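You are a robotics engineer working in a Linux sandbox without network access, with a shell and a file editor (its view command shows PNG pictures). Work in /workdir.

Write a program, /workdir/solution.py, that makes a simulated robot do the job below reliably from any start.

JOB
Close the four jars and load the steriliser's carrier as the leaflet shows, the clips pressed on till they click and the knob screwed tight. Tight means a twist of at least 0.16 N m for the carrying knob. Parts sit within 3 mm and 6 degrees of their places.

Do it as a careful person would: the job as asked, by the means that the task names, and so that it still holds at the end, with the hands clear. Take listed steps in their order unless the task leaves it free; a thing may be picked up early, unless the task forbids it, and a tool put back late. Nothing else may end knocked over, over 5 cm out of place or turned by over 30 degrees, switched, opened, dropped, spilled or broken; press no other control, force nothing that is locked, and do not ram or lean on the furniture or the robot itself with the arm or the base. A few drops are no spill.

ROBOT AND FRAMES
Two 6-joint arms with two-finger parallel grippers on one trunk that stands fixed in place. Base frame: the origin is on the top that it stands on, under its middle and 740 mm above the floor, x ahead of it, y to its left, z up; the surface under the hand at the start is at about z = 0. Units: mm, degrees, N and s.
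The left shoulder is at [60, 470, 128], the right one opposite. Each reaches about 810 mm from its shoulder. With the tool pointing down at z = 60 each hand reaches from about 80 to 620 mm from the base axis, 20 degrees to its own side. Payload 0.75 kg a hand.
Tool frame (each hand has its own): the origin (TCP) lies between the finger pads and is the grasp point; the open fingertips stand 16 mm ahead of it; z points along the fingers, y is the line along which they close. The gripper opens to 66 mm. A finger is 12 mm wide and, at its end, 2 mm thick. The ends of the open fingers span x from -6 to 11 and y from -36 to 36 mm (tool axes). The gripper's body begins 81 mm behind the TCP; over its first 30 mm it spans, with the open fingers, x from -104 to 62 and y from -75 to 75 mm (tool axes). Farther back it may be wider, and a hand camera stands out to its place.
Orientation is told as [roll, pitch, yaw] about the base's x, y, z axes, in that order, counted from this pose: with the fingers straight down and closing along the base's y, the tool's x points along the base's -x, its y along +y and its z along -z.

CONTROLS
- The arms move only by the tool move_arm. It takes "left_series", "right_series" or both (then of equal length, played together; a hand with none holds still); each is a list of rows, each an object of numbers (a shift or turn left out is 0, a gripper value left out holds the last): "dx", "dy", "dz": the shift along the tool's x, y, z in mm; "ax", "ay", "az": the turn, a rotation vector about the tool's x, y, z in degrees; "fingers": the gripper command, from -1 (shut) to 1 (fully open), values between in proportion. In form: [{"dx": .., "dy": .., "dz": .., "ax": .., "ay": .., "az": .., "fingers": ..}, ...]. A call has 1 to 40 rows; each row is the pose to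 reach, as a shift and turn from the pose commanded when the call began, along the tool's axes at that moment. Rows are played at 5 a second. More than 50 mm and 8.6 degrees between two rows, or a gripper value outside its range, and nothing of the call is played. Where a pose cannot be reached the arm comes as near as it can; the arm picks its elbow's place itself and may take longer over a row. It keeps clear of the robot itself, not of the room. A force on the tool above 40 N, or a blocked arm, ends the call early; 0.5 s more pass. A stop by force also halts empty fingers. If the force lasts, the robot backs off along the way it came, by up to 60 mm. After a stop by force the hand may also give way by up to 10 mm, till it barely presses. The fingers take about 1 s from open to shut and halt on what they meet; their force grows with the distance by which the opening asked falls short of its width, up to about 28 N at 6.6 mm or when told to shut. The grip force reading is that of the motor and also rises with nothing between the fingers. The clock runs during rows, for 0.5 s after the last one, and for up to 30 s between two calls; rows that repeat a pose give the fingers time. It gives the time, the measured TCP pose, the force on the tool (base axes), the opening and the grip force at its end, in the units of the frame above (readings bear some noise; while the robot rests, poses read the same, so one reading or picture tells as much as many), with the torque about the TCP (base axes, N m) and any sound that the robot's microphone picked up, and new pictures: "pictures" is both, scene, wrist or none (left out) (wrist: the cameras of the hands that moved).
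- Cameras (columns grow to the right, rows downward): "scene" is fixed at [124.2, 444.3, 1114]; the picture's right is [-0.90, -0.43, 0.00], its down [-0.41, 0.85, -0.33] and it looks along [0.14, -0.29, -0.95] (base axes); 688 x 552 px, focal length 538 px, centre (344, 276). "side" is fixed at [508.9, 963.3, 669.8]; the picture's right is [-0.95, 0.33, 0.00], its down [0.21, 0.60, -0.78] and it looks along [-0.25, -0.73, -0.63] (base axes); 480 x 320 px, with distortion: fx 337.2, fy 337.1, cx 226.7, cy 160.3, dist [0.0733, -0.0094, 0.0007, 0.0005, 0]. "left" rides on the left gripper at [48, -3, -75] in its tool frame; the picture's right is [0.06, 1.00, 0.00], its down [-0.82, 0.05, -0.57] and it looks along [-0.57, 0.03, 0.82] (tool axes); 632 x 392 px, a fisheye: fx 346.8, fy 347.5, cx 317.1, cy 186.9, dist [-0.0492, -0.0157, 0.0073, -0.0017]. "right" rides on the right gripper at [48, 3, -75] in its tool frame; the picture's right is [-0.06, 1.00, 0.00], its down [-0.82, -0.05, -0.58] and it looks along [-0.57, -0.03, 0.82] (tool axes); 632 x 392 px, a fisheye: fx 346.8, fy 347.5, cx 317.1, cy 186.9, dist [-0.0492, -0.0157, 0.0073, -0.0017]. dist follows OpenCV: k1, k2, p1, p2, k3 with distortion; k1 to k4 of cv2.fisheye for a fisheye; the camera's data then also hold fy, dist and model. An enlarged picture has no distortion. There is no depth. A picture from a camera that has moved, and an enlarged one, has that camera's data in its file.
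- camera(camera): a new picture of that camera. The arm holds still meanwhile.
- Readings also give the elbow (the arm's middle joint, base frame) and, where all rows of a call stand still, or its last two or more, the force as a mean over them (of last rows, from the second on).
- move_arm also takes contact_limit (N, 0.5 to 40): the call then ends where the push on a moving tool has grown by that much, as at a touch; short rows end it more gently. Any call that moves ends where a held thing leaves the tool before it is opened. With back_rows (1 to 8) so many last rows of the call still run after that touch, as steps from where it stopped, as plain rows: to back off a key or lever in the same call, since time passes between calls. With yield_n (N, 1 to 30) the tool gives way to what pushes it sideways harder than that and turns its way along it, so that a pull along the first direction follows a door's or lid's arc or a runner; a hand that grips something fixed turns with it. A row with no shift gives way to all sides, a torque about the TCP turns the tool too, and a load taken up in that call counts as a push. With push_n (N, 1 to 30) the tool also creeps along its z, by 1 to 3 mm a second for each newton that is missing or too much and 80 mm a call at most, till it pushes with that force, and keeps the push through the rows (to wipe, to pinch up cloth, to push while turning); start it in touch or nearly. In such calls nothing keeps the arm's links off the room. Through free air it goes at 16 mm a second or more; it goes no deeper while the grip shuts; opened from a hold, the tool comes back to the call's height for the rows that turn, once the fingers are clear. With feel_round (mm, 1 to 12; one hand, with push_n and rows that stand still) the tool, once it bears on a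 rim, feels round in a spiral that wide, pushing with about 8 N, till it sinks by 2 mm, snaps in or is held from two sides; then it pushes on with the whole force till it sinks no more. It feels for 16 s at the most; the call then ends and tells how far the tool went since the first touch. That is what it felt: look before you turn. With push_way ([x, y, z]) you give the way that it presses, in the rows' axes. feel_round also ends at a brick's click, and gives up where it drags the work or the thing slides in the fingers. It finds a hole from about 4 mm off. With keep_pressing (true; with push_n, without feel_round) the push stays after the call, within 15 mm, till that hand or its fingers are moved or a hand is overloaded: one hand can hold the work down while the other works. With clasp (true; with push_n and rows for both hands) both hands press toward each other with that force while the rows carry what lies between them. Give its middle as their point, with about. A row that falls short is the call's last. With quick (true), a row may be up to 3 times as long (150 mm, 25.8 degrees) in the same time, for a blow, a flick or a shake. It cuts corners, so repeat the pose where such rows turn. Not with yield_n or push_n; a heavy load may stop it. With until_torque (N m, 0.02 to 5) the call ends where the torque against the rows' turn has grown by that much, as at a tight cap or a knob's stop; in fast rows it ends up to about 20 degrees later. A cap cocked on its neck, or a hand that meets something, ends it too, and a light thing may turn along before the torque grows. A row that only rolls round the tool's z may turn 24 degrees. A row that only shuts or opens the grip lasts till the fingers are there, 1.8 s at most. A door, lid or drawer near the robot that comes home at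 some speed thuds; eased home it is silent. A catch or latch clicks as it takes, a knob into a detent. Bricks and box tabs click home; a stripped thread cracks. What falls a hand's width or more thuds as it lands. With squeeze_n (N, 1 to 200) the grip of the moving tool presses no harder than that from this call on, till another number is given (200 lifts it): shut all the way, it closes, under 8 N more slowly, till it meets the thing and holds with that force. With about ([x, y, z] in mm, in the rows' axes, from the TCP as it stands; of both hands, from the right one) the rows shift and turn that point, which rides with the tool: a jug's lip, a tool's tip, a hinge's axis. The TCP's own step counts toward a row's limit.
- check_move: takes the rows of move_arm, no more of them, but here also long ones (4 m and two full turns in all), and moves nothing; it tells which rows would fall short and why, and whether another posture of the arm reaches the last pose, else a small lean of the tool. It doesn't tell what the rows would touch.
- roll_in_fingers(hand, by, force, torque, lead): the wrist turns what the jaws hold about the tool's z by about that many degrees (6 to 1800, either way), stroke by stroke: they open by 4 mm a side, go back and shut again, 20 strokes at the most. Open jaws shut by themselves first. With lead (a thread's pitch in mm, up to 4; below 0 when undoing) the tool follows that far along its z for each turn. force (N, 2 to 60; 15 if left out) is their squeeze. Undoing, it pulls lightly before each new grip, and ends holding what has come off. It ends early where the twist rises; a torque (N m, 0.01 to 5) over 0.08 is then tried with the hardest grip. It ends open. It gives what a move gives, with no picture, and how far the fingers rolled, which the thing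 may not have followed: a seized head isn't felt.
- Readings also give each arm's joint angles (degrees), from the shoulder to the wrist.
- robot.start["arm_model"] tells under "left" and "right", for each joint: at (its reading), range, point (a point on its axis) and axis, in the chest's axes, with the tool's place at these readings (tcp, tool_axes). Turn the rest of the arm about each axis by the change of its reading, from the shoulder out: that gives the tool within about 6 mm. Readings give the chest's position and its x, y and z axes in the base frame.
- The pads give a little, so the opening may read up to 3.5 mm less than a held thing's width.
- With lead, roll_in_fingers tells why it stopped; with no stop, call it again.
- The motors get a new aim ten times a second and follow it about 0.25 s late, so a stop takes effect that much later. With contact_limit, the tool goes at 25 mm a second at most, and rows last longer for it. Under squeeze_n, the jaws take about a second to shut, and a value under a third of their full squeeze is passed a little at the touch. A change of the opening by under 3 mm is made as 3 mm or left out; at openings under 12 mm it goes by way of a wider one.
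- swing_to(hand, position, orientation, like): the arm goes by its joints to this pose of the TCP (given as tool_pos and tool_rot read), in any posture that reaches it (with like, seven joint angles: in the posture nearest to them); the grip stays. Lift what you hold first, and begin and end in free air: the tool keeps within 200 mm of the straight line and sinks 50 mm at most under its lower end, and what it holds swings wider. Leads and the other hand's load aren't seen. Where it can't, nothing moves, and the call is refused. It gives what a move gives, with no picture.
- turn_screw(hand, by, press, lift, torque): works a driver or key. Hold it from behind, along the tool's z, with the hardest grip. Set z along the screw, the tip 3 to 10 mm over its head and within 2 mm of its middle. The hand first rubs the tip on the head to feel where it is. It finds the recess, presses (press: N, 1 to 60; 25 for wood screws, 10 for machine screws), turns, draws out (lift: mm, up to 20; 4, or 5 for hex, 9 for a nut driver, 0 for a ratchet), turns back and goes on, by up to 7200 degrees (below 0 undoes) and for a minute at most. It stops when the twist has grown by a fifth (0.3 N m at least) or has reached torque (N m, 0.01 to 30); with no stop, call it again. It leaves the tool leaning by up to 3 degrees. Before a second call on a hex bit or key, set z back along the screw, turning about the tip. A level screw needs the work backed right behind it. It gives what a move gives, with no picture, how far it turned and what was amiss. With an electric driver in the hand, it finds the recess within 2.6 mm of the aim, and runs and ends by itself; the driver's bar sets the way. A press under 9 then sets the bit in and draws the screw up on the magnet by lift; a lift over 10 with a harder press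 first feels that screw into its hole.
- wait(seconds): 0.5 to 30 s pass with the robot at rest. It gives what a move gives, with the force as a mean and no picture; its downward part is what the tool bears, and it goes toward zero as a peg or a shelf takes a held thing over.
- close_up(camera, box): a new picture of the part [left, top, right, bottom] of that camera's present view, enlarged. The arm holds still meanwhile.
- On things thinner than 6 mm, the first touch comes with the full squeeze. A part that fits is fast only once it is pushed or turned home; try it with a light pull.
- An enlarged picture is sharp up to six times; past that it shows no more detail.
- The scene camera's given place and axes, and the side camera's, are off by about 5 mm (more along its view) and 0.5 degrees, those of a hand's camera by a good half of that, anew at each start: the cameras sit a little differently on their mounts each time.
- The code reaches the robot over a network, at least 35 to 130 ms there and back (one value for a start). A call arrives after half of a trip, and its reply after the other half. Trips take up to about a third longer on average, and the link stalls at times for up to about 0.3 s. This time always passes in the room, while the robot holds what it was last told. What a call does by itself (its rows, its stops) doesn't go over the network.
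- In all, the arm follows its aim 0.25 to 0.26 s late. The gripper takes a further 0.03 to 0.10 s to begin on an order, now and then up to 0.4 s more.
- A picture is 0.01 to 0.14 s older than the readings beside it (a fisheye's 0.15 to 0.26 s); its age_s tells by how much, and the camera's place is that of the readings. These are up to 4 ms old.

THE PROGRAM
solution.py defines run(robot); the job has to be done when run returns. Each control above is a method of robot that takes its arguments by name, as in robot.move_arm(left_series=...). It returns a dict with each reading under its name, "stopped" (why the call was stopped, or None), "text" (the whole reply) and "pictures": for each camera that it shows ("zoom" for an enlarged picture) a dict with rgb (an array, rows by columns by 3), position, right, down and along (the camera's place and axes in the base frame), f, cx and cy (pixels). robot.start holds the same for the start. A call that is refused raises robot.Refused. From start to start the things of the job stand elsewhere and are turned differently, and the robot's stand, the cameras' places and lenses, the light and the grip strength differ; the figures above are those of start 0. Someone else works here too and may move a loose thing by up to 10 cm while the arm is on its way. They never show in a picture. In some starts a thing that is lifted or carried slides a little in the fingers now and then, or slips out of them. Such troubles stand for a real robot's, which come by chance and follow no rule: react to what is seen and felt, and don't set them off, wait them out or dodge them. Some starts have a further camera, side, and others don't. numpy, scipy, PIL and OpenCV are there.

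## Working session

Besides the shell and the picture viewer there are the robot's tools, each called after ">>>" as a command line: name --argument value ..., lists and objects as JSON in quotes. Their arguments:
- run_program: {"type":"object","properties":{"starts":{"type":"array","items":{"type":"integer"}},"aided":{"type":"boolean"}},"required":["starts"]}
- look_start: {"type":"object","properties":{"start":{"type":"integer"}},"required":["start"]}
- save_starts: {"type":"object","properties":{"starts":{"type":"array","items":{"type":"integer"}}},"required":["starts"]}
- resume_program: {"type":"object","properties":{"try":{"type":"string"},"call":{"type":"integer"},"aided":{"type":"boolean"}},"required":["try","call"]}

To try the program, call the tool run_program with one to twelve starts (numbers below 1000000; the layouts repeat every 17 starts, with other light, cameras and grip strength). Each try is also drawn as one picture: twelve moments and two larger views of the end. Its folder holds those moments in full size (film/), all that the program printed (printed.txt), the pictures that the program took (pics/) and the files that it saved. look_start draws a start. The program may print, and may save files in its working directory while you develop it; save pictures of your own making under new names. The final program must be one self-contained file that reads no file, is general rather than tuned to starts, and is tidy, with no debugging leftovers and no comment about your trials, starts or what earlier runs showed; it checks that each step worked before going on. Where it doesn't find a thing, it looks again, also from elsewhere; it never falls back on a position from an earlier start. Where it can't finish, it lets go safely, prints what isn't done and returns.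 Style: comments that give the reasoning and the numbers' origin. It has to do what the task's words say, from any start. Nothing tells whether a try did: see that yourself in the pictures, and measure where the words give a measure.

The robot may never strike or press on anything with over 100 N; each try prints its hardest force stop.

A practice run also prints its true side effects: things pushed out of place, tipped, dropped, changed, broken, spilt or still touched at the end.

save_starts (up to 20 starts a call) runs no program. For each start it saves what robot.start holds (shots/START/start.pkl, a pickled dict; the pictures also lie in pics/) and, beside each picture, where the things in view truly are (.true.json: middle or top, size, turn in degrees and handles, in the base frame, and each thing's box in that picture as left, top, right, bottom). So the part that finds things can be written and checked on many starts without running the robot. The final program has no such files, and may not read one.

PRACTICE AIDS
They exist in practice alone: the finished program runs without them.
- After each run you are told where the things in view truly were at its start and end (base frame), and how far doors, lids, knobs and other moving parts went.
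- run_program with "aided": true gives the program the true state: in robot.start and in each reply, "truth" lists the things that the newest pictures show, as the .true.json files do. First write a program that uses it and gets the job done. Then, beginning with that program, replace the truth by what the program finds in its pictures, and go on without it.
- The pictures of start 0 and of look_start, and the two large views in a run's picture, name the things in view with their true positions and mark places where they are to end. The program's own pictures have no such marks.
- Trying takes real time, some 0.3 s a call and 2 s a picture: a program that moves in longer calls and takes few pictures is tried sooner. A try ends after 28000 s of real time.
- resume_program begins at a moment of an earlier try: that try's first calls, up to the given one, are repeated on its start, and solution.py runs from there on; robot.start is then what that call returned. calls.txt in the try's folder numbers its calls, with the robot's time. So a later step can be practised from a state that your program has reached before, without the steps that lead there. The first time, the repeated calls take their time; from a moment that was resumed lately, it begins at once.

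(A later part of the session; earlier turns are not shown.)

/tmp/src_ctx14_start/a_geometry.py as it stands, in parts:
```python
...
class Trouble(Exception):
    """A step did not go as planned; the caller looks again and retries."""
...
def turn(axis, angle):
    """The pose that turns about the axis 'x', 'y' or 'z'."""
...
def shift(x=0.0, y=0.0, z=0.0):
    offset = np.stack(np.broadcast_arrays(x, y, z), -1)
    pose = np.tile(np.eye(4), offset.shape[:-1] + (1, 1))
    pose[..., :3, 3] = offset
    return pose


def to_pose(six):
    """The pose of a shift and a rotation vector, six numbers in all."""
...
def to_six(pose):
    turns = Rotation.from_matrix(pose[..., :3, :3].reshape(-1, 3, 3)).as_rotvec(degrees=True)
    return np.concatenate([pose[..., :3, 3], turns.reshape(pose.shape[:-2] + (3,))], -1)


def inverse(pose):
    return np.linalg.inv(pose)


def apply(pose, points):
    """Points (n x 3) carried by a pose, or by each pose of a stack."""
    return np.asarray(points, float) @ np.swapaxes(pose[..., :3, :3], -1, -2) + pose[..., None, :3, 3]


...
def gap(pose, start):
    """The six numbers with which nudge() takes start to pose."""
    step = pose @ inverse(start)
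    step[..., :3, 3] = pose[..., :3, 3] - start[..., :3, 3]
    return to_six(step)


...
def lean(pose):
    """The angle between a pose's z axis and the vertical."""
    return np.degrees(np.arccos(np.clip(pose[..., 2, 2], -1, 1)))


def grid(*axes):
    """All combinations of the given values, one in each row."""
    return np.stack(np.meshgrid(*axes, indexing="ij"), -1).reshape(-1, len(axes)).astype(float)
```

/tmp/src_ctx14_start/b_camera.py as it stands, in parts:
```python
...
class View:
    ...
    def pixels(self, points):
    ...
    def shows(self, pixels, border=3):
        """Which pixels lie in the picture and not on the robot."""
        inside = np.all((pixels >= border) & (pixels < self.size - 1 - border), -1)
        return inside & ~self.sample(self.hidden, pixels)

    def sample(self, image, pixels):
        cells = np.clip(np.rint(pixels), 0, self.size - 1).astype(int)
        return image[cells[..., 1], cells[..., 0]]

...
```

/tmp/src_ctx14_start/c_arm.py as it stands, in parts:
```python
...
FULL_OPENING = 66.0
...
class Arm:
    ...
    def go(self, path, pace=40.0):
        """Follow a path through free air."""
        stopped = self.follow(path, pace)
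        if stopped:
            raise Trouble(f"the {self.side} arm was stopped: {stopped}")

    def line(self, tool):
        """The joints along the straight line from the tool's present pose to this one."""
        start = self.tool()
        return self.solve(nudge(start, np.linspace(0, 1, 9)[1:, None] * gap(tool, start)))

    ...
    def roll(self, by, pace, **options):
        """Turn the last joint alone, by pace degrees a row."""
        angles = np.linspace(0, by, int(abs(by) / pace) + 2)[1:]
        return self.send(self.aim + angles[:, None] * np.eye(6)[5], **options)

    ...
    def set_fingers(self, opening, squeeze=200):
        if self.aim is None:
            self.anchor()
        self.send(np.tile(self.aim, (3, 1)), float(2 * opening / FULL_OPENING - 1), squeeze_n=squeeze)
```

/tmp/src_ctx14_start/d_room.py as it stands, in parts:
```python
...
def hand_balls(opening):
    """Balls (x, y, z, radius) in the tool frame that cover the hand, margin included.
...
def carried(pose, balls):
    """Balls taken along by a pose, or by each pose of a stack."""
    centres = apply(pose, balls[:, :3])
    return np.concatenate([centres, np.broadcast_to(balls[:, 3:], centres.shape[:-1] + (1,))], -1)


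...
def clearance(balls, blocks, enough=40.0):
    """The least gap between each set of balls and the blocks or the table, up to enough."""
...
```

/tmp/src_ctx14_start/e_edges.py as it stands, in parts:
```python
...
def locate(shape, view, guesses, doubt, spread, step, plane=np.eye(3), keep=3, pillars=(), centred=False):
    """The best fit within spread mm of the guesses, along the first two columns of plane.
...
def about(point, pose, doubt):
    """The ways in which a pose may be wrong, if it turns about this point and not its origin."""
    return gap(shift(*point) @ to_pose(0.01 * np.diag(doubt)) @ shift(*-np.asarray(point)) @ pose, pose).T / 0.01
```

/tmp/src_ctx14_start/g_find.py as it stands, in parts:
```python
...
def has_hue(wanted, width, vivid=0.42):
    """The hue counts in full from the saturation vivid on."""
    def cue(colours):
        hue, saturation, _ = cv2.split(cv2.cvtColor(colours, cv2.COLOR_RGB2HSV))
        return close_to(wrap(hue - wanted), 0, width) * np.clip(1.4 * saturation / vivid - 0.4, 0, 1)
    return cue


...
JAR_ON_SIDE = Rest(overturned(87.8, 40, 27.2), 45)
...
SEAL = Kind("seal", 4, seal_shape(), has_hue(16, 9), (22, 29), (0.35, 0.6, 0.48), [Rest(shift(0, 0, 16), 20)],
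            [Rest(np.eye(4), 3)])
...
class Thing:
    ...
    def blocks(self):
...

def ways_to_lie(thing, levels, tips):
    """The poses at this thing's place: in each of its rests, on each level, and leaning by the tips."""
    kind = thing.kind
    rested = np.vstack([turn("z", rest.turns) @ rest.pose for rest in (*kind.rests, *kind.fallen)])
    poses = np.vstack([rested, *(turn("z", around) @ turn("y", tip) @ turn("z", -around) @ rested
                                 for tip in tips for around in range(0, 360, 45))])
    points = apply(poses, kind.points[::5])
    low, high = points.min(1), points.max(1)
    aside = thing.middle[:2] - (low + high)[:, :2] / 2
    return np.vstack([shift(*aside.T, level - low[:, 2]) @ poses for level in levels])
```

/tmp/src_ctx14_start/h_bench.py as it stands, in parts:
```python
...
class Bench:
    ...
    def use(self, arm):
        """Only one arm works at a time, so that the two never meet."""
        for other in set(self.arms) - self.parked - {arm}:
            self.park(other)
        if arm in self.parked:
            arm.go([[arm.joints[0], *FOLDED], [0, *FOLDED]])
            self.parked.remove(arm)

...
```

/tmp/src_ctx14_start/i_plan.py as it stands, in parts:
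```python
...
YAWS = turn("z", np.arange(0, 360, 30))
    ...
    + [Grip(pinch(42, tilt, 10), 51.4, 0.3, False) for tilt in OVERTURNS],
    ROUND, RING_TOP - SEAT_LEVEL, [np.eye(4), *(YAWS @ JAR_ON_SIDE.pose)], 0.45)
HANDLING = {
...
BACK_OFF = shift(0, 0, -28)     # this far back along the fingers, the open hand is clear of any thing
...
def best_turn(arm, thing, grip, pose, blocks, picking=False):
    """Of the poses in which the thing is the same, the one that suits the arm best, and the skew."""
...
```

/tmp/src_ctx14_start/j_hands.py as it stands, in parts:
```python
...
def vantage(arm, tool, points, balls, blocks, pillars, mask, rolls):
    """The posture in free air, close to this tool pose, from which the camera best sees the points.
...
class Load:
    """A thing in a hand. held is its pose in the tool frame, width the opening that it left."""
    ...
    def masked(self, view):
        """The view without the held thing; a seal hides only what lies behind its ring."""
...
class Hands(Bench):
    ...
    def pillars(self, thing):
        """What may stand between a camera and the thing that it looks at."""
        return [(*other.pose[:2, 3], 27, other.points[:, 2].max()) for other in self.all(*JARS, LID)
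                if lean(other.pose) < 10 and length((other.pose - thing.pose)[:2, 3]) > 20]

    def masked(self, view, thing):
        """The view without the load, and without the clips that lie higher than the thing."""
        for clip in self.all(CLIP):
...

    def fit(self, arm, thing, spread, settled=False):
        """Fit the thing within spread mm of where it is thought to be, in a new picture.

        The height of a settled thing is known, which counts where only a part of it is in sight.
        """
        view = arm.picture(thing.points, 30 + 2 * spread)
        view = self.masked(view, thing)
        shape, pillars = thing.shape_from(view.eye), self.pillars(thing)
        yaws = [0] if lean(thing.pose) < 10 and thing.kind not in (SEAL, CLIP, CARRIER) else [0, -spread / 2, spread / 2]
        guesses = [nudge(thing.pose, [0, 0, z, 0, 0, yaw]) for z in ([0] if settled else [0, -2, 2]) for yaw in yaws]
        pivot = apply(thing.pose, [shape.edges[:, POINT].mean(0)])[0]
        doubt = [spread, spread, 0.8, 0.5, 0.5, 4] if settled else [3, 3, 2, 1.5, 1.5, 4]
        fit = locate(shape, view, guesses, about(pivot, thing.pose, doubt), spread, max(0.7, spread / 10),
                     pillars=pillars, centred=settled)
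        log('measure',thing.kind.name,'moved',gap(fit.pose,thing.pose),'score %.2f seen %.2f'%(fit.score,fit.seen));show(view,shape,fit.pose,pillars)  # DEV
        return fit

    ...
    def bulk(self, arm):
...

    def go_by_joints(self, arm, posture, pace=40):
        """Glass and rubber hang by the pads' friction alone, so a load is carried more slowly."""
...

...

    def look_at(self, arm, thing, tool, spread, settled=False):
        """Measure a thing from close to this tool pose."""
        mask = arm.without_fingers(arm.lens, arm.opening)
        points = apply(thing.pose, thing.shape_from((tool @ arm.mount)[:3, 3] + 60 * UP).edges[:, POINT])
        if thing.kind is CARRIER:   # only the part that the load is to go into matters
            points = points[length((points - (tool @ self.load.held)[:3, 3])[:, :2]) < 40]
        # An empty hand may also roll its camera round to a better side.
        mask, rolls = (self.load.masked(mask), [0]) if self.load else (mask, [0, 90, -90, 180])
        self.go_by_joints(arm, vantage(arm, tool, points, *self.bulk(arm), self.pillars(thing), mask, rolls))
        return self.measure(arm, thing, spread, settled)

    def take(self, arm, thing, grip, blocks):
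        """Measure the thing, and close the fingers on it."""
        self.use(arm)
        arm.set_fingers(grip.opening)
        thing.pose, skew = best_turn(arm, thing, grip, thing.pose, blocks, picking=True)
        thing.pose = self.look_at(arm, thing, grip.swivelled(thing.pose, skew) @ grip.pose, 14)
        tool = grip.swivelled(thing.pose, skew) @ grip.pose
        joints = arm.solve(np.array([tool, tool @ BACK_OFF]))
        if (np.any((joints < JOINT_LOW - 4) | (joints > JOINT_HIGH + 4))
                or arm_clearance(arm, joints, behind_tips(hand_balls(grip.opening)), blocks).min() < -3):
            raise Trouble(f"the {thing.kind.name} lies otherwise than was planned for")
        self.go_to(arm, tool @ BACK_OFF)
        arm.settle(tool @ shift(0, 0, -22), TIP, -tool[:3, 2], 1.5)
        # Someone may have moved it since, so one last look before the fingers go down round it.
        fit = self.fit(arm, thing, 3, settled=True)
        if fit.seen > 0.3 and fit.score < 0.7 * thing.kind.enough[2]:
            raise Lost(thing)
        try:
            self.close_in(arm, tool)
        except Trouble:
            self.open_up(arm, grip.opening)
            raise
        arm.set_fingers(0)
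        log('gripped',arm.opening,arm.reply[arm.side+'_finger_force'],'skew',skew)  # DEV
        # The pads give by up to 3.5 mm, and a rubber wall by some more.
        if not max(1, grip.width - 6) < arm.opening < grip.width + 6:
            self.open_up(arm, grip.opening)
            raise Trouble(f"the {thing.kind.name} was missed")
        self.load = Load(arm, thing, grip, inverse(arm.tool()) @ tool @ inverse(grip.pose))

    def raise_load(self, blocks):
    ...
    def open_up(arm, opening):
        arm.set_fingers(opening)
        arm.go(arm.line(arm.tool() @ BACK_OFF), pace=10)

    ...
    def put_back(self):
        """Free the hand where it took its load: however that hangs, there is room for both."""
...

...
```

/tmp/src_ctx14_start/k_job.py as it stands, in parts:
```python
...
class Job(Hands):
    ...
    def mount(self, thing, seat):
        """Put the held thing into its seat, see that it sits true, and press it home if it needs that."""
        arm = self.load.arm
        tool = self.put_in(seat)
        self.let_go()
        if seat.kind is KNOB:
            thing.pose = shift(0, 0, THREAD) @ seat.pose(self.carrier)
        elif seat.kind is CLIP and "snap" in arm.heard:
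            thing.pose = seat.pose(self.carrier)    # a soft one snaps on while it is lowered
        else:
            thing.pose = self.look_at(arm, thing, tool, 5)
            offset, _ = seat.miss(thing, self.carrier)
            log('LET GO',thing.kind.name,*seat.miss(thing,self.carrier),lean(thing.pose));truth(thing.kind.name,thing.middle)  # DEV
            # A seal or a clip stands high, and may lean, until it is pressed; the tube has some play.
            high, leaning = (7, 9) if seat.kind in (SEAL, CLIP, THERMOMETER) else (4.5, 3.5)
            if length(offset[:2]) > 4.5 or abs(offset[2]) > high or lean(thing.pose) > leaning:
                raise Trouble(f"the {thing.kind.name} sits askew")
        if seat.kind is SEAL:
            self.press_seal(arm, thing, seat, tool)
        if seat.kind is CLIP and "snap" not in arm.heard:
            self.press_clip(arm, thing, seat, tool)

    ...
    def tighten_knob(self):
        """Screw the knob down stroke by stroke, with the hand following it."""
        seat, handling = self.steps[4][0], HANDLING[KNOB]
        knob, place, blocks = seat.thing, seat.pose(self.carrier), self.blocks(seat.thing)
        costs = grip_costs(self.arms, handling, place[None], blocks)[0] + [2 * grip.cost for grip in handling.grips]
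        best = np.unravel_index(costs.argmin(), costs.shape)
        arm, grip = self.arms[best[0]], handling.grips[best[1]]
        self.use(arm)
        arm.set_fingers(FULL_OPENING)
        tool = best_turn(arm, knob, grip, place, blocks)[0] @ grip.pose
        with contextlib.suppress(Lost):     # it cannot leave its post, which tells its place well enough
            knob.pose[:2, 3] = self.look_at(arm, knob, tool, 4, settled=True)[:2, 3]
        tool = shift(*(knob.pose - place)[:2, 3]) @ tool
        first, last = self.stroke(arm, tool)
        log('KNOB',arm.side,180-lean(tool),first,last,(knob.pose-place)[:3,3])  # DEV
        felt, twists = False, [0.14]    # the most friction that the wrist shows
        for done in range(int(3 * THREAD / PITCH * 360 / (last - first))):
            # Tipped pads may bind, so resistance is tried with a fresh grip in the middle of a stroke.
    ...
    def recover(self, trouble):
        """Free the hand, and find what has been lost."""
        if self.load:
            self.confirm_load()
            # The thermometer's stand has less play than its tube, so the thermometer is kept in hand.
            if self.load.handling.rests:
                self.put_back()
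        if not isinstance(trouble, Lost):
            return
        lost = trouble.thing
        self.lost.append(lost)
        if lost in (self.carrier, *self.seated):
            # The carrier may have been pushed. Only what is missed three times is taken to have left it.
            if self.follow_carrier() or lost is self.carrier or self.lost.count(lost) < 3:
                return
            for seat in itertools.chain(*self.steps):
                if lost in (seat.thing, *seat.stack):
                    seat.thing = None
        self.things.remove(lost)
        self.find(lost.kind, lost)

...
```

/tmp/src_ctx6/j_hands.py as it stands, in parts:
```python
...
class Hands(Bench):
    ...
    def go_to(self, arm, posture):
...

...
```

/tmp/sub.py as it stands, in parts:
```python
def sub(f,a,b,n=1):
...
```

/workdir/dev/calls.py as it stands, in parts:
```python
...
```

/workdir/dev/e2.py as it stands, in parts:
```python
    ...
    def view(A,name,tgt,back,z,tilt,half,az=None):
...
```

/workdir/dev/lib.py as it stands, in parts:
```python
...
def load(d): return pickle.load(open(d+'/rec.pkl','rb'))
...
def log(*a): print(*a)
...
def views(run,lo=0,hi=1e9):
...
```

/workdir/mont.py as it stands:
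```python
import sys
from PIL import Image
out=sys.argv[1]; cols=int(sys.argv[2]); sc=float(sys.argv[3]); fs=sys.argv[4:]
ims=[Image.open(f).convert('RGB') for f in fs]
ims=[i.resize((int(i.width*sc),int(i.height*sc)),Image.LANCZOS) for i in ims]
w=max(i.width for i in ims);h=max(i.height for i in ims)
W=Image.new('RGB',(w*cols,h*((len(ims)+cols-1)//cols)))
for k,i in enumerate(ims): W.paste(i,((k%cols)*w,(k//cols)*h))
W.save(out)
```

```bash
cd /workdir && sed -n '93,104p;185,215p;536,560p' runs/038_start238/out.txt | cut -c1-175; echo; sed -n '398,430p' runs/038_start244/out.txt | cut -c1-175; grep -n -A22 'plan.*' runs/038_start244/out.txt | tail -50 | cut -c1-175; R=runs/038_start238; Q=runs/038_start244;  python3 mont.py /tmp/m.png 4 0.62 $R/v0096* $R/v0270* $R/v0277* $R/v0901* $Q/v064[0-9]* $Q/v0651* runs/038_start242/v0880*; ls $Q/v064[0-9]*
```

```text
[87] BRING OUT clip [564.29  -6.5    7.01] 0.38241611139476084 inf
[87] plan [('right', 7, 60, [110.0, 200.0]), ('left', 8, 0, [431.0, 99.0])] 3.91
[91] measure clip moved [ 0.22  0.83  0.27 -0.03  0.37  0.18] score 0.78 seen 1.00
[94]   settle [-0.24  0.38  0.06]
[96] measure clip moved [ 0.09 -0.05 -0.1   0.14 -0.03  0.04] score 0.81 seen 1.00
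[97]   in 8 [0.84 0.05 1.15]
[98]   in 0 [1.94 0.2  6.08]
[100] TROUBLE the right hand has met something ['  File "solution.py", line 2112, in close_in', '    ~~~~~~~~~~~~~~^^^^^^^^^^^^^^^^^^^^^^^^^^^^^^^^^^^^', '    raise Trouble(f"
[100] BRING OUT clip [564.49  -5.65   7.22] 0.3739360930638762 inf
[100] plan [('right', 4, 45, [110.0, 200.0]), ('left', 8, 0, [431.0, 99.0])] 4.07
[105] measure clip moved [ 2.91  2.13 -0.23  0.68 -0.44  0.55] score 0.66 seen 1.00
[108]   settle [-0.77  1.06 -0.39]
[250]    truth bean jar [419.0, -4.0, 53.0] -49.0 0 [12.0, 93.0]
[250] plan [('left', 4, 20, [334.0, 9.0])] 1.36
[255] measure damson jar moved [ 0.35 -0.23  0.92  0.02 -0.17 -0.39] score 0.88 seen 1.00
[258]   settle [ 0.35 -0.6  -0.14]
[260] measure damson jar moved [-0.35  0.04  0.02 -0.03  0.18 -0.08] score 0.90 seen 1.00
[261]   in 8 [-0.52  0.16  3.5 ]
[262]   in 0 [-0.99  0.69 -3.83]
[264]   settle [-0.28  0.23  0.22]
[265] gripped 53.1 33.2 skew 0
[265] DRAW [-23.76  18.32   0.     0.     0.   -10.  ] 0.22947153324566952 12.829633824727978 12.085359687444988 11.363905241418415
[267]   drawn [-0.91  0.77 -4.16] [16.8, -12.5, -3.1]
[268]   lift [ 1.37  1.47 -2.99]
[270] in hand damson jar [ 0.16 -0.03 -0.29  0.02  0.12 -0.1 ] score 0.83 0.83 seen 0.63 open 53.1 slide [-3.15 -0.14 -4.53 -0.05 -0.36 -0.43] 
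[274] measure carrier moved [ 0.32 -0.04  0.01  0.   -0.01  0.01] score 0.78 seen 0.38
[277] in hand damson jar [ 0.    0.1  -0.   -0.04  0.02  0.02] score 0.44 0.46 seen 0.63 open 53.1 slide [-3.17 -0.1  -4.52 -0.1  -0.35 -0.41] 
[277] TROUBLE the damson jar is not held as it should be ['  File "solution.py", line 2167, in carry', '    ~~~~~~~~~~^^', '    raise Trouble(f"the {self.thing.kind.name} is n
[283] plan [('left', 1, 10, [335.0, 9.0])] 1.32
[288] measure damson jar moved [-1.38  0.1   0.05 -0.42  0.44  0.28] score 0.85 seen 1.00
[291]   settle [1.15 0.68 1.22]
[293]   settle [ 0.39 -0.14  0.81]
[295] measure damson jar moved [ 0.12  0.31 -0.28  0.13 -0.13  2.14] score 0.90 seen 1.00
[296]   in 8 [-0.44  1.24 -1.89]
[297]   in 0 [-0.53 -2.59  1.57]
[299]   settle [-0.77 -0.2  -2.32]
[301]   settle [-0.53  0.11 -0.95]
[302] gripped 54.4 33.1 skew 0
[303]   lift [-1.18  0.94 -4.69]
[305] in hand damson jar [-0.22 -0.46  0.16  0.5   0.16  0.7 ] score 0.82 0.84 seen 0.75 open 54.4 slide [ 0.37  0.03 -1.51  0.21  0.2   0.59] 
[311] measure carrier moved [ 0.31 -0.12  0.15 -0.03 -0.04 -0.03] score 0.82 seen 0.46
[314] in hand damson jar [ 0.3  -0.05  0.06  0.04  0.25  0.  ] score 0.70 0.70 seen 0.75 open 54.4 slide [ 0.36  0.04 -1.51  0.25  0.45  0.59] 
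[316]   settle [0.72 0.13 0.33]
[889] in hand clip [-0.26  0.04 -0.13  0.03  0.21 -0.11] score 0.86 0.91 seen 0.25 open 26.8 slide [-0.53  0.62 -1.11 -0.17 -0.04  0.07] 
[891]   settle [ 0.33 -0.19  0.35]
[892]   down 17.1 [ 0.89 -0.29 17.52] [-0.8, 1.4, 3.6] None None
[893]   down 7.8 [ 0.99 -0.42  8.79] [-0.9, 1.1, 5.0] None None
[894]   down -1.5 [1.89 0.15 3.58] [-1.1, 1.8, 8.7] None None
[899] measure clip moved [ 0.33 -0.29 -0.7  -0.11  1.03  0.36] score 0.74 seen 1.00
[899] LET GO clip [-2.03  3.37  2.09] 0.1804090003838894 0.5578690994228291
[899]    truth spring clip [330.0, 93.0, 99.0] -92.0 0 [82.0, 116.0]
[901] measure seal moved [ 0.51  1.12 -0.57  0.12  0.17  0.77] score 0.92 seen 0.33
[901] CLIP [-0.43  2.5   2.09] 0.1804090003838894 0.5578690994228291
[901] TROUBLE the clip sits askew ['  File "solution.py", line 2421, in mount', '    ~~~~~~~~~~~~~~~^^^^^^^^^^^^^^^^^^^^^^^^', '    raise Trouble("the clip sits askew")']
[901] plan [('right', 10, 15, [336.0, 9.0])] 1.18
[905] measure clip moved [ 0.01 -0.67  1.52 -0.95 -0.33 -0.1 ] score 0.78 seen 1.00
[908]   settle [ 0.55  0.21 -0.72]
[910] measure clip moved [ 0.03  0.18 -0.3  -0.07  0.11  0.06] score 0.80 seen 0.92
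[911]   in 8 [-1.83  0.81  0.74]
[912]   in 0 [-0.47  0.73  0.6 ]
[913] gripped 12.8 32.9 skew 0
[914]   lift [ 0.37 -0.31 -0.68]
[915]   lift [-0.2  -0.23 -0.24]
[917] in hand clip [-1.04  1.81  1.08  0.04 -0.18  0.18] score 0.60 0.80 seen 0.54 open 12.8 slide [-0.01 -0.04 -0.94  0.15 -0.16  0.26] WIDE !
[920] measure seal moved [ 0.06 -0.13 -0.62 -0.04 -0.02  0.9 ] score 0.81 seen 0.59
[923] in hand clip [-0.    0.01 -0.03 -0.01 -0.06 -0.05] score 0.82 0.81 seen 0.53 open 12.8 slide [-0.   -0.02 -0.97  0.15 -0.22  0.21] 
[925]   settle [-0.41  0.07  0.14]
[926]   down 17.1 [-0.16 -0.51 16.82] [1.1, 1.6, 3.3] None None

[636]    truth glass lid [391.0, 3.0, 96.0] 11.0 1 [86.0, 105.0]
[636] PLACED lid [-0.39  0.22  1.49] -0.6829039848105154 1.148608905339713 t 974.8
[636]    truth glass lid [391.0, 3.0, 96.0] 11.0 1 [86.0, 105.0]
[636] plan [('left', 24, 0, [393.0, 325.0]), ('left', 4, 45, [350.0, 360.0]), ('left', 8, 0, [393.0, 102.0])] 4.31
[640] measure clip moved [ 0.38  0.27 -0.03  0.35 -0.54  0.05] score 0.76 seen 0.98
[643]   settle [ 0.74 -0.67  1.1 ]
[645] measure clip moved [ 0.23 -0.03  0.01  0.28 -0.42 -0.01] score 0.76 seen 0.88
[646]   in 8 [-0.56  0.55  0.68]
[647]   in 0 [-0.37 -0.36 -0.34]
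[648] gripped 10.8 32.8 skew 0
[649]   lift [-0.04  0.39 -0.23]
[651] in hand clip [-0.12 -1.11  0.18 -0.01 -0.12 -1.29] score 0.19 0.23 seen 0.76 open 10.8 slide [-0.25  5.06 -1.24 -0.19  0.44 -1.55] 
[651] TROUBLE the clip is not held as it should be ['  File "solution.py", line 2104, in raise_load', '    ~~~~~~~~~~^^^^^^^^^^', '    raise Trouble(f"the {self.thing.kind.nam
[656] plan [('right', 4, 45, [299.0, 9.0])] 2.47
[665] measure clip moved [ 0.33  0.28 -0.02  0.77  0.5  -0.12] score 0.66 seen 1.00
[668]   settle [ 1.1  -0.22 -0.77]
[670] measure clip moved [-0.41 -0.27 -0.11  0.16  0.21 -1.42] score 0.67 seen 0.59
[671]   in 8 [ 0.1   0.65 -0.38]
[672]   in 0 [-0.07 -1.05  0.18]
[673] gripped 26.9 33.5 skew 0
[674]   lift [-0.87 -0.15  0.71]
[676] in hand clip [-0.47  0.57 -0.01 -0.01 -0.14  0.41] score 0.73 0.79 seen 0.25 open 26.9 slide [-0.41 -0.73 -0.26  0.38 -0.58  0.26] 
[680] measure seal moved [-0.18  0.68 -0.4   0.    0.08  0.37] score 0.68 seen 1.00
[683] in hand clip [-0.02 -0.05  0.04 -0.04  0.08  0.17] score 0.80 0.63 seen 0.25 open 26.9 slide [-0.45 -0.77 -0.23  0.33 -0.5   0.43] 
[685]   settle [-0.24  0.49 -0.05]
[686]   down 17.1 [-0.11  0.41 17.24] [-0.3, 0.5, 3.7] None None
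[687]   down 7.8 [-0.05  0.57  7.75] [-0.3, 0.5, 3.5] None None
[688]   down -1.5 [0.29 1.07 2.69] [-2.1, -1.6, 6.8] None None
[693] measure clip moved [-0.56 -0.29 -0.21 -0.14  0.96 -0.36] score 0.73 seen 1.00
[693] LET GO clip [-1.44 -0.46  2.09] -0.3581734986050833 0.685473814820125
[693]    truth spring clip [159.0, -40.0, 7.0] 128.0 90 [0.0, 14.0]
[695] measure seal moved [-0.06  0.58 -0.36  0.08  0.11 -0.38] score 0.92 seen 0.40
[695] CLIP [-0.16 -0.4   2.09] -0.3581734986050833 0.685473814820125
585-[971]   roll -0.6 0.06 [343.    55.56 170.01] [4.5, -6.7, 0.0] None None
586-[972]   roll 74.2 0.01 [342.5   55.55 169.91] [4.0, -5.6, 0.7] None None
--
640:[1071] plan [('right', 3, 45, [433.0, 54.0])] 2.02
641-[1080] measure thermometer moved [ 0.16 -0.64 -0.16 -0.4  -0.13  0.29] score 0.94 seen 1.00
642-[1083]   settle [ 1.61 -0.12 -0.7 ]
643-[1085]   settle [-0.59  0.43 -0.17]
644-[1087] measure thermometer moved [-0.08  0.04  0.2   0.08 -0.01 -1.68] score 0.91 seen 1.00
645-[1088]   in 8 [-1.3  -0.09 -0.74]
646-[1089]   in 0 [0.18 0.66 1.06]
647-[1090] gripped 12.5 33.0 skew 0
648-[1091]   lift [-0.33 -0.45 -2.89]
649-[1093] in hand thermometer [ 0.63 -0.25  0.36 -0.04  0.22  0.15] score 0.89 0.89 seen 0.56 open 12.5 slide [-1.   -0.11 -0.5  -0.26 -0.05  0.24] 
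650-[1096] measure carrier moved [-2.65 -0.03  0.03 -0.02 -0.02  1.49] score 0.96 seen 0.17
651-[1099] in hand thermometer [-0.02  0.03 -0.08 -0.01 -0.02 -0.  ] score 0.88 0.89 seen 0.56 open 12.5 slide [-0.99 -0.1  -0.55 -0.27 -0.06  0.23] 
652-[1101]   settle [ 0.51 -0.33 -0.13]
653-[1103]   settle [0.03 0.62 0.01]
654-[1104]   down 44.0 [ 0.41  0.78 44.18] [14.2, 15.5, 2.3] None None
655-[1105]   down 34.9 [ 0.05  0.09 36.12] [11.8, 12.2, 1.0] None None
656-[1106]   down 25.8 [ 0.32  0.31 28.39] [12.2, 12.7, 2.2] None None
657-[1107]   down 16.7 [-0.01  0.36 19.63] [10.7, 12.0, 1.7] None None
658-[1108]   down 7.6 [ 1.23  0.46 15.68] [8.1, 8.5, 2.1] None None
659-[1113] measure thermometer moved [-0.05  0.32 -0.37 -0.04  0.38  0.11] score 0.65 seen 1.00
660-[1115] measure thermometer moved [-0.51  2.6   1.14  1.02  0.47 -0.64] score 0.63 seen 1.00
661-[1115] LET GO thermometer [-3.1   1.12 15.38] 0.17056360406941806 0.28433996531910194
662-[1115]    truth preserving thermometer [431.0, 53.0, 104.0] -77.0 0 [12.0, 196.0]
--
664:[1115] plan [('left', 3, 45, [431.0, 54.0])] 1.97
665-[1124] measure thermometer moved [ 0.74  2.66 -6.69  0.54 -0.27 -1.9 ] score 0.67 seen 1.00
666-[1127]   settle [-0.15  0.51  1.53]
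667-[1129]   settle [ 0.04  0.09 -0.64]
668-[1131] measure thermometer moved [-0.11 -0.74 -0.47 -0.05 -0.   -0.97] score 0.67 seen 1.00
669-[1132]   in 8 [-1.71  0.28 -2.54]
670-[1133]   in 0 [ 2.14 -0.59  1.93]
671-[1135]   settle [ 0.21  0.35 -0.19]
672-[1136] gripped 12.5 32.7 skew 0
673-[1137]   lift [ 0.72  0.15 -2.34]
674-[1139] in hand thermometer [-3.57  0.32  8.07 -0.38  0.99  0.08] score 0.64 0.87 seen 0.61 open 12.5 slide [-3.52  0.11  5.22 -0.38  0.82  0.18] WIDE !
675-[1142] measure carrier moved [ 0.53  0.41  0.01  0.01 -0.03  1.62] score 0.93 seen 0.17
676-[1145] in hand thermometer [-0.17  0.31 -0.02 -0.07 -0.06 -0.1 ] score 0.86 0.85 seen 0.62 open 12.5 slide [-3.57  0.11  5.32 -0.45  0.76  0.08] 
677-[1147]   settle [-0.39 -1.41  1.4 ]
678-[1149]   settle [-0.26  1.63 -0.28]
679-[1151]   settle [-0.38  0.53  0.21]
680-[1152]   down 44.0 [ 0.15  0.08 45.83] [13.8, -8.8, 2.9] None None
681-[1153]   down 34.9 [-0.32 -0.25 36.78] [13.6, -8.6, 2.1] None None
682-[1154]   down 25.8 [ 0.65 -0.98 30.43] [11.6, -7.1, 1.6] None None
683-[1155]   down 16.7 [ 0.03 -1.   17.35] [1.2, -0.7, 3.4] None None
684-[1156]   down 7.6 [ 0.08 -0.82  7.76] [0.9, 1.0, 2.5] None None
685-[1157]   down -1.5 [ 0.24 -1.55  0.21] [2.7, 0.3, 7.0] None None
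686-[1162] measure thermometer moved [-0.97 -0.05 -1.45 -0.03  0.08 -0.  ] score 0.96 seen 1.00
runs/038_start244/v0640_083.jpg
runs/038_start244/v0645_084.jpg
```

View /tmp/m.png

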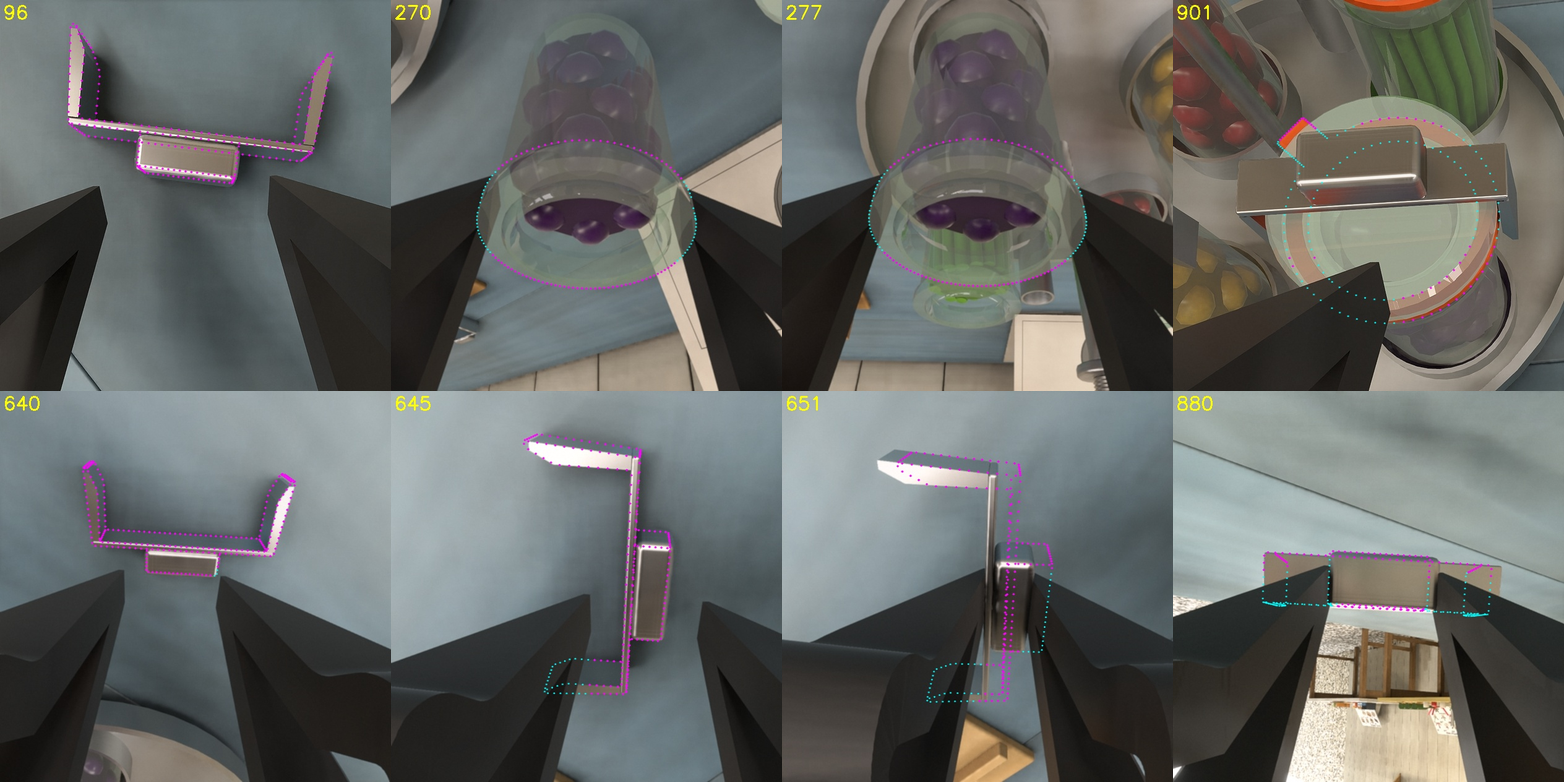

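```bash
cd /workdir && python3 dev/calls.py 038_start244 left clip 643 652; python3 dev/calls.py 038_start238 right clip 94 100; for s in 232 237 238 241 244; do grep -E 'KNOB|TIGHT|PULL' runs/038_start$s/out.txt | cut -c1-120; done; grep -A45 KNOB runs/038_start237/out.txt | cut -c1-150 | tail -32
```

```text
643 swing_to  [175.9, -32.9, 39.7] [0.9, -0.3, -55.3] [77.4 37.5 69.9 -1.  72.6 22.3] [0.8, -0.7, 4.2] 26.6 None  [165.0, -36.0, 7.0]
644 wait  [175.8, -32.8, 39.2] [0.9, -0.3, -55.4] [77.4 37.6 70.  -1.  72.5 22.3] [1.0, -1.5, 4.1] 26.6 None  [165.0, -36.0, 7.0]
645 close_up 
646 swing_to  [174.7, -31.6, 25.3] [1.2, -0.1, -55.6] [77.5 38.5 71.1 -1.2 70.7 22.3] [0.5, -1.1, 3.2] 26.6 None  [165.0, -36.0, 7.0]
647 swing_to  [175.0, -32.4, 16.3] [1.1, -0.1, -55.6] [77.6 39.3 71.6 -1.2 69.5 22.3] [0.3, -2.0, 3.7] 26.6 None  [165.0, -36.0, 7.0]
648 move_arm 3 [170.3, -35.5, 15.2] [0.9, -0.8, -55.9] [78.1 39.2 71.8 -1.2 68.5 22.7] [1.0, -8.1, 5.4] 10.8 None  [159.0, -40.0, 7.0]
649 move_arm 7 [170.2, -35.3, 48.3] [0.9, -0.9, -56.3] [78.1 36.9 69.5 -1.2 73.2 22.1] [1.0, -1.6, -5.9] 10.8 None  [159.0, -40.0, 40.0]
650 wait  [170.2, -35.5, 48.8] [0.9, -0.9, -56.3] [78.1 36.8 69.4 -1.2 73.2 22.1] [1.2, -2.4, -6.2] 10.8 None  [159.0, -40.0, 41.0]
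651 close_up 
652 move_arm 3 [170.5, -35.7, 49.5] [0.8, -1.0, -56.3] [78.1 36.8 69.4 -1.2 73.3 22.1] [-0.4, -1.5, -5.2] 10.8 None  [159.0, -40.0, 42.0]
94 swing_to  [526.1, -39.9, 32.9] [5.7, 28.4, -116.1] [ 41.   44.7  63.1   7.7  43.9 154.2] [-10.7, -8.8, 1.9] 40.0 None  [649.0, -237.0, 7.0]
95 wait  [526.6, -39.8, 32.8] [5.7, 28.5, -116.1] [ 41.   44.8  63.    7.8  43.8 154.2] [-9.3, -7.8, 1.7] 40.0 None  [649.0, -237.0, 7.0]
96 close_up 
97 swing_to  [530.9, -34.4, 21.8] [5.4, 28.3, -116.3] [ 41.1  47.3  60.3   7.8  44.3 154.5] [-11.7, -10.7, 0.4] 40.0 None  [649.0, -237.0, 7.0]
98 swing_to  [534.0, -30.9, 19.7] [5.6, 28.7, -116.2] [ 41.1  48.3  58.9   7.7  44.2 154.6] [-8.9, -8.9, 4.4] 40.0 None  [649.0, -237.0, 7.0]
99 move_arm 3 [534.6, -30.1, 19.8] [6.0, 28.9, -116.2] [ 41.3  48.4  58.9   7.4  43.8 154.9] [-2.8, -3.0, 5.0] 40.0 None  [649.0, -237.0, 7.0]
100 move_arm 19 [526.7, -42.4, 44.3] [5.8, 28.8, -116.3] [ 40.8  43.4  63.5   7.7  44.5 154.4] [8.9, 7.3, -4.0] 40.0 None  [649.0, -237.0, 7.0]
[907] PULL -0.24098183050156763 [-8.3, -9.9, -11.0] 33.6
[915] KNOB right 0.0 -150 150 [0.3  0.13 8.5 ]
[1000] TIGHT True 7 [387.75 -42.53 136.4 ] t 1609.0
[1003] TIGHT [387.56 -42.45 135.73]
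[937] PULL -0.0860891961535799 [-10.4, -15.1, -11.4] 32.0
[947] KNOB left 3.000000000000057 -150 150 [-0.78 -0.97  8.5 ]
[1049] TIGHT True 8 [359.3   26.76 136.13] t 1750.5
[1052] TIGHT [359.22  27.07 135.37]
[1108] PULL -0.017708696811752134 [-11.8, 16.9, -13.2] 33.5
[1115] KNOB left 0.0 -150 150 [-0.02 -0.09  8.5 ]
[1203] TIGHT True 7 [382.59  53.54 136.22] t 1886.9
[1206] TIGHT [382.65  53.74 135.46]
[960] PULL 0.18465721021530612 [-5.7, 9.4, -22.0] 33.5
[966] KNOB left 0.0 -150 150 [-0.24 -0.02  8.5 ]
[1082] TIGHT True 9 [344.99  81.06 136.41] t 1772.8
[1085] TIGHT [345.1   80.95 135.61]
[951] PULL -0.09654435300836894 [-6.3, -15.6, -10.4] 32.4
[961] KNOB left 0.0 -150 150 [-1.95 -0.2   8.5 ]
[1068] TIGHT True 8 [343.29  55.64 136.11] t 1686.6
[1071] TIGHT [343.24  55.65 135.36]
[982]   settle [ 0.29 -0.21  0.44]
[984]   roll -50.5 0.04 [358.07  27.61 167.13] [11.4, -16.0, 5.2] None None
[985]   roll 49.6 0.08 [358.78  27.63 168.04] [-6.4, 9.1, -6.9] None None
[986]   roll 149.6 0.09 [358.99  27.33 168.25] [-4.7, 6.3, -5.3] None None
[991]   settle [-0.32 -0.73  0.79]
[993]   settle [0.3  0.42 3.25]
[995]   settle [-0.2   0.1   1.16]
[997]   roll -50.4 0.05 [358.58  27.58 164.65] [12.1, -19.0, 3.5] None None
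[998]   roll 49.4 0.08 [358.99  27.71 165.53] [-9.7, 15.4, -11.3] None None
[999]   roll 149.5 0.08 [359.09  27.41 165.75] [0.0, -1.4, -1.1] None None
[1004]   settle [ 0.1  -0.04 -0.59]
[1006]   roll -50.4 0.03 [358.58  27.38 164.45] [2.5, -4.0, 0.6] None None
[1007]   roll 49.5 0.09 [358.99  27.5  165.04] [-9.8, 14.2, -10.9] None None
[1008]   roll 149.5 0.08 [359.09  27.39 165.07] [4.1, -5.9, 0.1] None None
[1013]   settle [ 0.71 -0.01  0.84]
[1015]   roll -50.5 0.05 [358.27  27.18 164.01] [-6.5, 9.1, -6.0] None None
[1016]   roll 49.6 0.06 [358.68  28.18 164.65] [8.1, -11.9, -0.8] None None
[1017]   roll 149.4 0.11 [359.29  27.39 165.08] [4.5, -6.9, -1.0] None None
[1022]   settle [-0.43  0.01 -1.02]
[1024]   roll -135.4 0.23 [358.88  27.07 162.64] [8.6, -10.5, 7.0] stopped in row 3 (left hand): the torque grew by the amount asked; the commanded po
[1030]   settle [0.08 0.53 0.02]
[1032]   tighten 0.2 0.17 None None
[1033]   tighten 0.5 0.22 None None
[1034]   tighten 1.3 0.28 None None
[1035]   tighten 2.3 0.3 None None
[1036]   tighten 3.3 0.35 None None
[1037]   tighten 4.3 0.34 None None
[1038]   tighten 5.3 0.26 None None
[1039]   tighten 5.9 0.3 None None
[1040]   tighten 7.2 0.37 None None
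[1041]   tighten 7.7 0.36 None None
[1042]   tighten 8.7 0.36 None None
```

```bash
cd /workdir && cat > /tmp/p1.py <<'EOF'
exec(open('/workdir/dev/sub.py').read())
# 1. never narrow the fingers round something
sub('j_hands.py','''    def look_at(self, arm, thing, tool, spread, settled=False):
''','''    def step_back(self, arm, opening):
        """Draw an empty hand back if it is close to something, or would be with this opening."""
        swept = np.vstack([hand_balls(width) for width in np.linspace(arm.opening, opening, 4)])
        if clearance(carried(arm.tool(), swept), [part for thing in self.things for part in thing.blocks()]) < 2:
            log('STEP BACK')  # DEV
            arm.go(arm.line(arm.tool() @ BACK_OFF), pace=10)

    def set_opening(self, arm, opening):
        """Make an empty hand ready, without catching hold of anything on the way."""
        self.step_back(arm, opening)
        arm.set_fingers(opening)
        if arm.opening > opening + 3.5:
            self.open_up(arm, FULL_OPENING)
            raise Trouble(f"something is between the {arm.side} hand's fingers")

    def look_at(self, arm, thing, tool, spread, settled=False):
''')
sub('j_hands.py','''        # An empty hand may also roll its camera round to a better side.
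        mask, rolls = (self.load.masked(mask), [0]) if self.load else (mask, [0, 90, -90, 180])
        self.go_by_joints(arm, vantage(arm, tool, points, *self.bulk(arm), self.pillars(thing), mask, rolls))
''','''        balls, blocks = self.bulk(arm)
        if self.load:
            mask, rolls = self.load.masked(mask), [0]
        else:   # an empty hand may roll its camera round to a better side, but is not to straddle anything
            balls, rolls = np.vstack([balls, hand_balls(0)]), [0, 90, -90, 180]
        self.go_by_joints(arm, vantage(arm, tool, points, balls, blocks, self.pillars(thing), mask, rolls))
''')
sub('j_hands.py','''        self.use(arm)
        arm.set_fingers(grip.opening)
''','''        self.use(arm)
        self.set_opening(arm, grip.opening)
''')
sub('j_hands.py','''        arm.set_fingers(opening)
        self.go_to(arm, shift(0, 0, 18)''','''        self.set_opening(arm, opening)
        self.go_to(arm, shift(0, 0, 18)''')
sub('k_job.py','''        arm.set_fingers(FULL_OPENING)
        tool = best_turn(arm, knob''','''        self.set_opening(arm, FULL_OPENING)
        tool = best_turn(arm, knob''')
sub('k_job.py','''                self.put_back()
        if not isinstance(trouble, Lost):
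''','''                self.put_back()
        elif trouble:
            for arm in set(self.arms) - self.parked:
                self.step_back(arm, 0)
        if not isinstance(trouble, Lost):
''')
# 2. the seal's tab
sub('g_find.py','''def ways_to_lie(''','''def with_tab(view, pose):
    """A seal's pose, turned to where its tab shows, since the ring's edges fit at any turn."""
    turns = pose @ turn("z", np.arange(0, 360, 2))
    ring, tabs = (view.pixels(apply(turns, grid(*spans, [2.5]))) for spans in (([25.8], [0]), ([32, 35, 38], [-4, 0, 4])))
    hue = np.median(cv2.cvtColor(view.sample(view.colours, ring), cv2.COLOR_RGB2HSV)[..., 0])
    filled = np.mean(has_hue(hue, 6)(view.sample(view.colours, tabs)) * view.shows(tabs), 1)
    nearby = np.roll(filled, 5)[:11].max()      # within 10 degrees the edges tell the turn
    return turns[filled.argmax()] if filled.max() > nearby + 0.4 else pose


def ways_to_lie(''')
sub('j_hands.py','''        log('measure',thing''','''        if thing.kind is SEAL and fit.score > SEAL.enough[2]:
            turned = with_tab(view, fit.pose)
            if turned is not fit.pose:
                log('TAB',gap(turned,fit.pose))  # DEV
                fit = locate(shape, view, turned @ turn("z", [0, -3, 3]), about(pivot, turned, doubt), 1, 0.7, pillars=pillars)
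        log('measure',thing''')
# 3. centred grip
sub('j_hands.py','''        self.load = Load(arm, thing, grip, inverse(arm.tool()) @ tool @ inverse(grip.pose))
''','''        # The fingers have centred it and squared it to their pads; only the miss along the pads remains.
        miss = to_six(inverse(arm.tool()) @ tool) * [1, 0, 1, 0, 1, 0]
        self.load = Load(arm, thing, grip, to_pose(miss) @ inverse(grip.pose))
''')
sub('i_plan.py','''*(YAWS @ JAR_ON_SIDE.pose)], 0.45)''','''*(YAWS @ JAR_ON_SIDE.pose)], 0.35)''')
sub('k_job.py','''        else:
            thing.pose = self.look_at(arm, thing, tool, 5)
''','''        else:
            drop = max(seat.miss(thing, self.carrier)[0][2] - 3, 0)     # what was let go above its seat has fallen in
            thing.pose = shift(0, 0, -drop) @ thing.pose
            thing.pose = self.look_at(arm, thing, tool, 5)
''')
EOF
python3 /tmp/p1.py && cat > /tmp/t1.py <<'EOF'
exec(open('/workdir/dev/lib.py').read())
import re
n=0
for run in sorted(glob.glob('/workdir/runs/038_*')):
    run=run.split('/')[-1]
    L={}
    for l in open(f'/workdir/runs/{run}/out.txt'):
        m=re.match(r'\[(\d+)\] measure seal .*score (\S+) seen (\S+)',l)
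        if m: L[int(m[1])]=(float(m[2]),float(m[3]))
    for call,v,pose,pil in views(run):
        if call in L and L[call][0]>0.48:
            t=with_tab(v,pose);n+=1
            if t is not pose: print(run,call,L[call],gap(t,pose)[5].round())
print(n)
EOF
python3 /tmp/t1.py
```

```text
038_start240 264 (0.77, 0.99) 76.0
038_start240 269 (0.62, 0.65) 76.0
038_start240 398 (0.75, 0.99) 76.0
038_start240 403 (0.61, 0.64) 76.0
038_start240 481 (0.76, 1.0) 76.0
038_start240 486 (0.62, 0.64) 74.0
038_start240 496 (0.7, 0.81) 76.0
038_start240 501 (0.67, 0.78) 76.0
038_start240 516 (0.78, 0.98) 86.0
038_start240 536 (0.74, 0.98) 92.0
038_start240 541 (0.67, 0.77) 94.0
038_start240 557 (0.79, 0.93) 100.0
038_start240 562 (0.74, 0.72) 102.0
038_start240 585 (0.74, 0.99) 106.0
038_start240 596 (0.7, 0.89) 106.0
369
```

```bash
cd /workdir && cat > /tmp/p2.py <<'EOF'
exec(open('/workdir/dev/sub.py').read())
sub('k_job.py','''            offset, _ = seat.miss(thing, self.carrier)
''','''            offset, yaw = seat.miss(thing, self.carrier)
''')
sub('k_job.py','''abs(offset[2]) > high or lean(thing.pose) > leaning:''','''abs(offset[2]) > high or lean(thing.pose) > leaning or abs(yaw) > 20:''')
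EOF
python3 /tmp/p2.py && ./mk.sh
```

```text
(no output)
```

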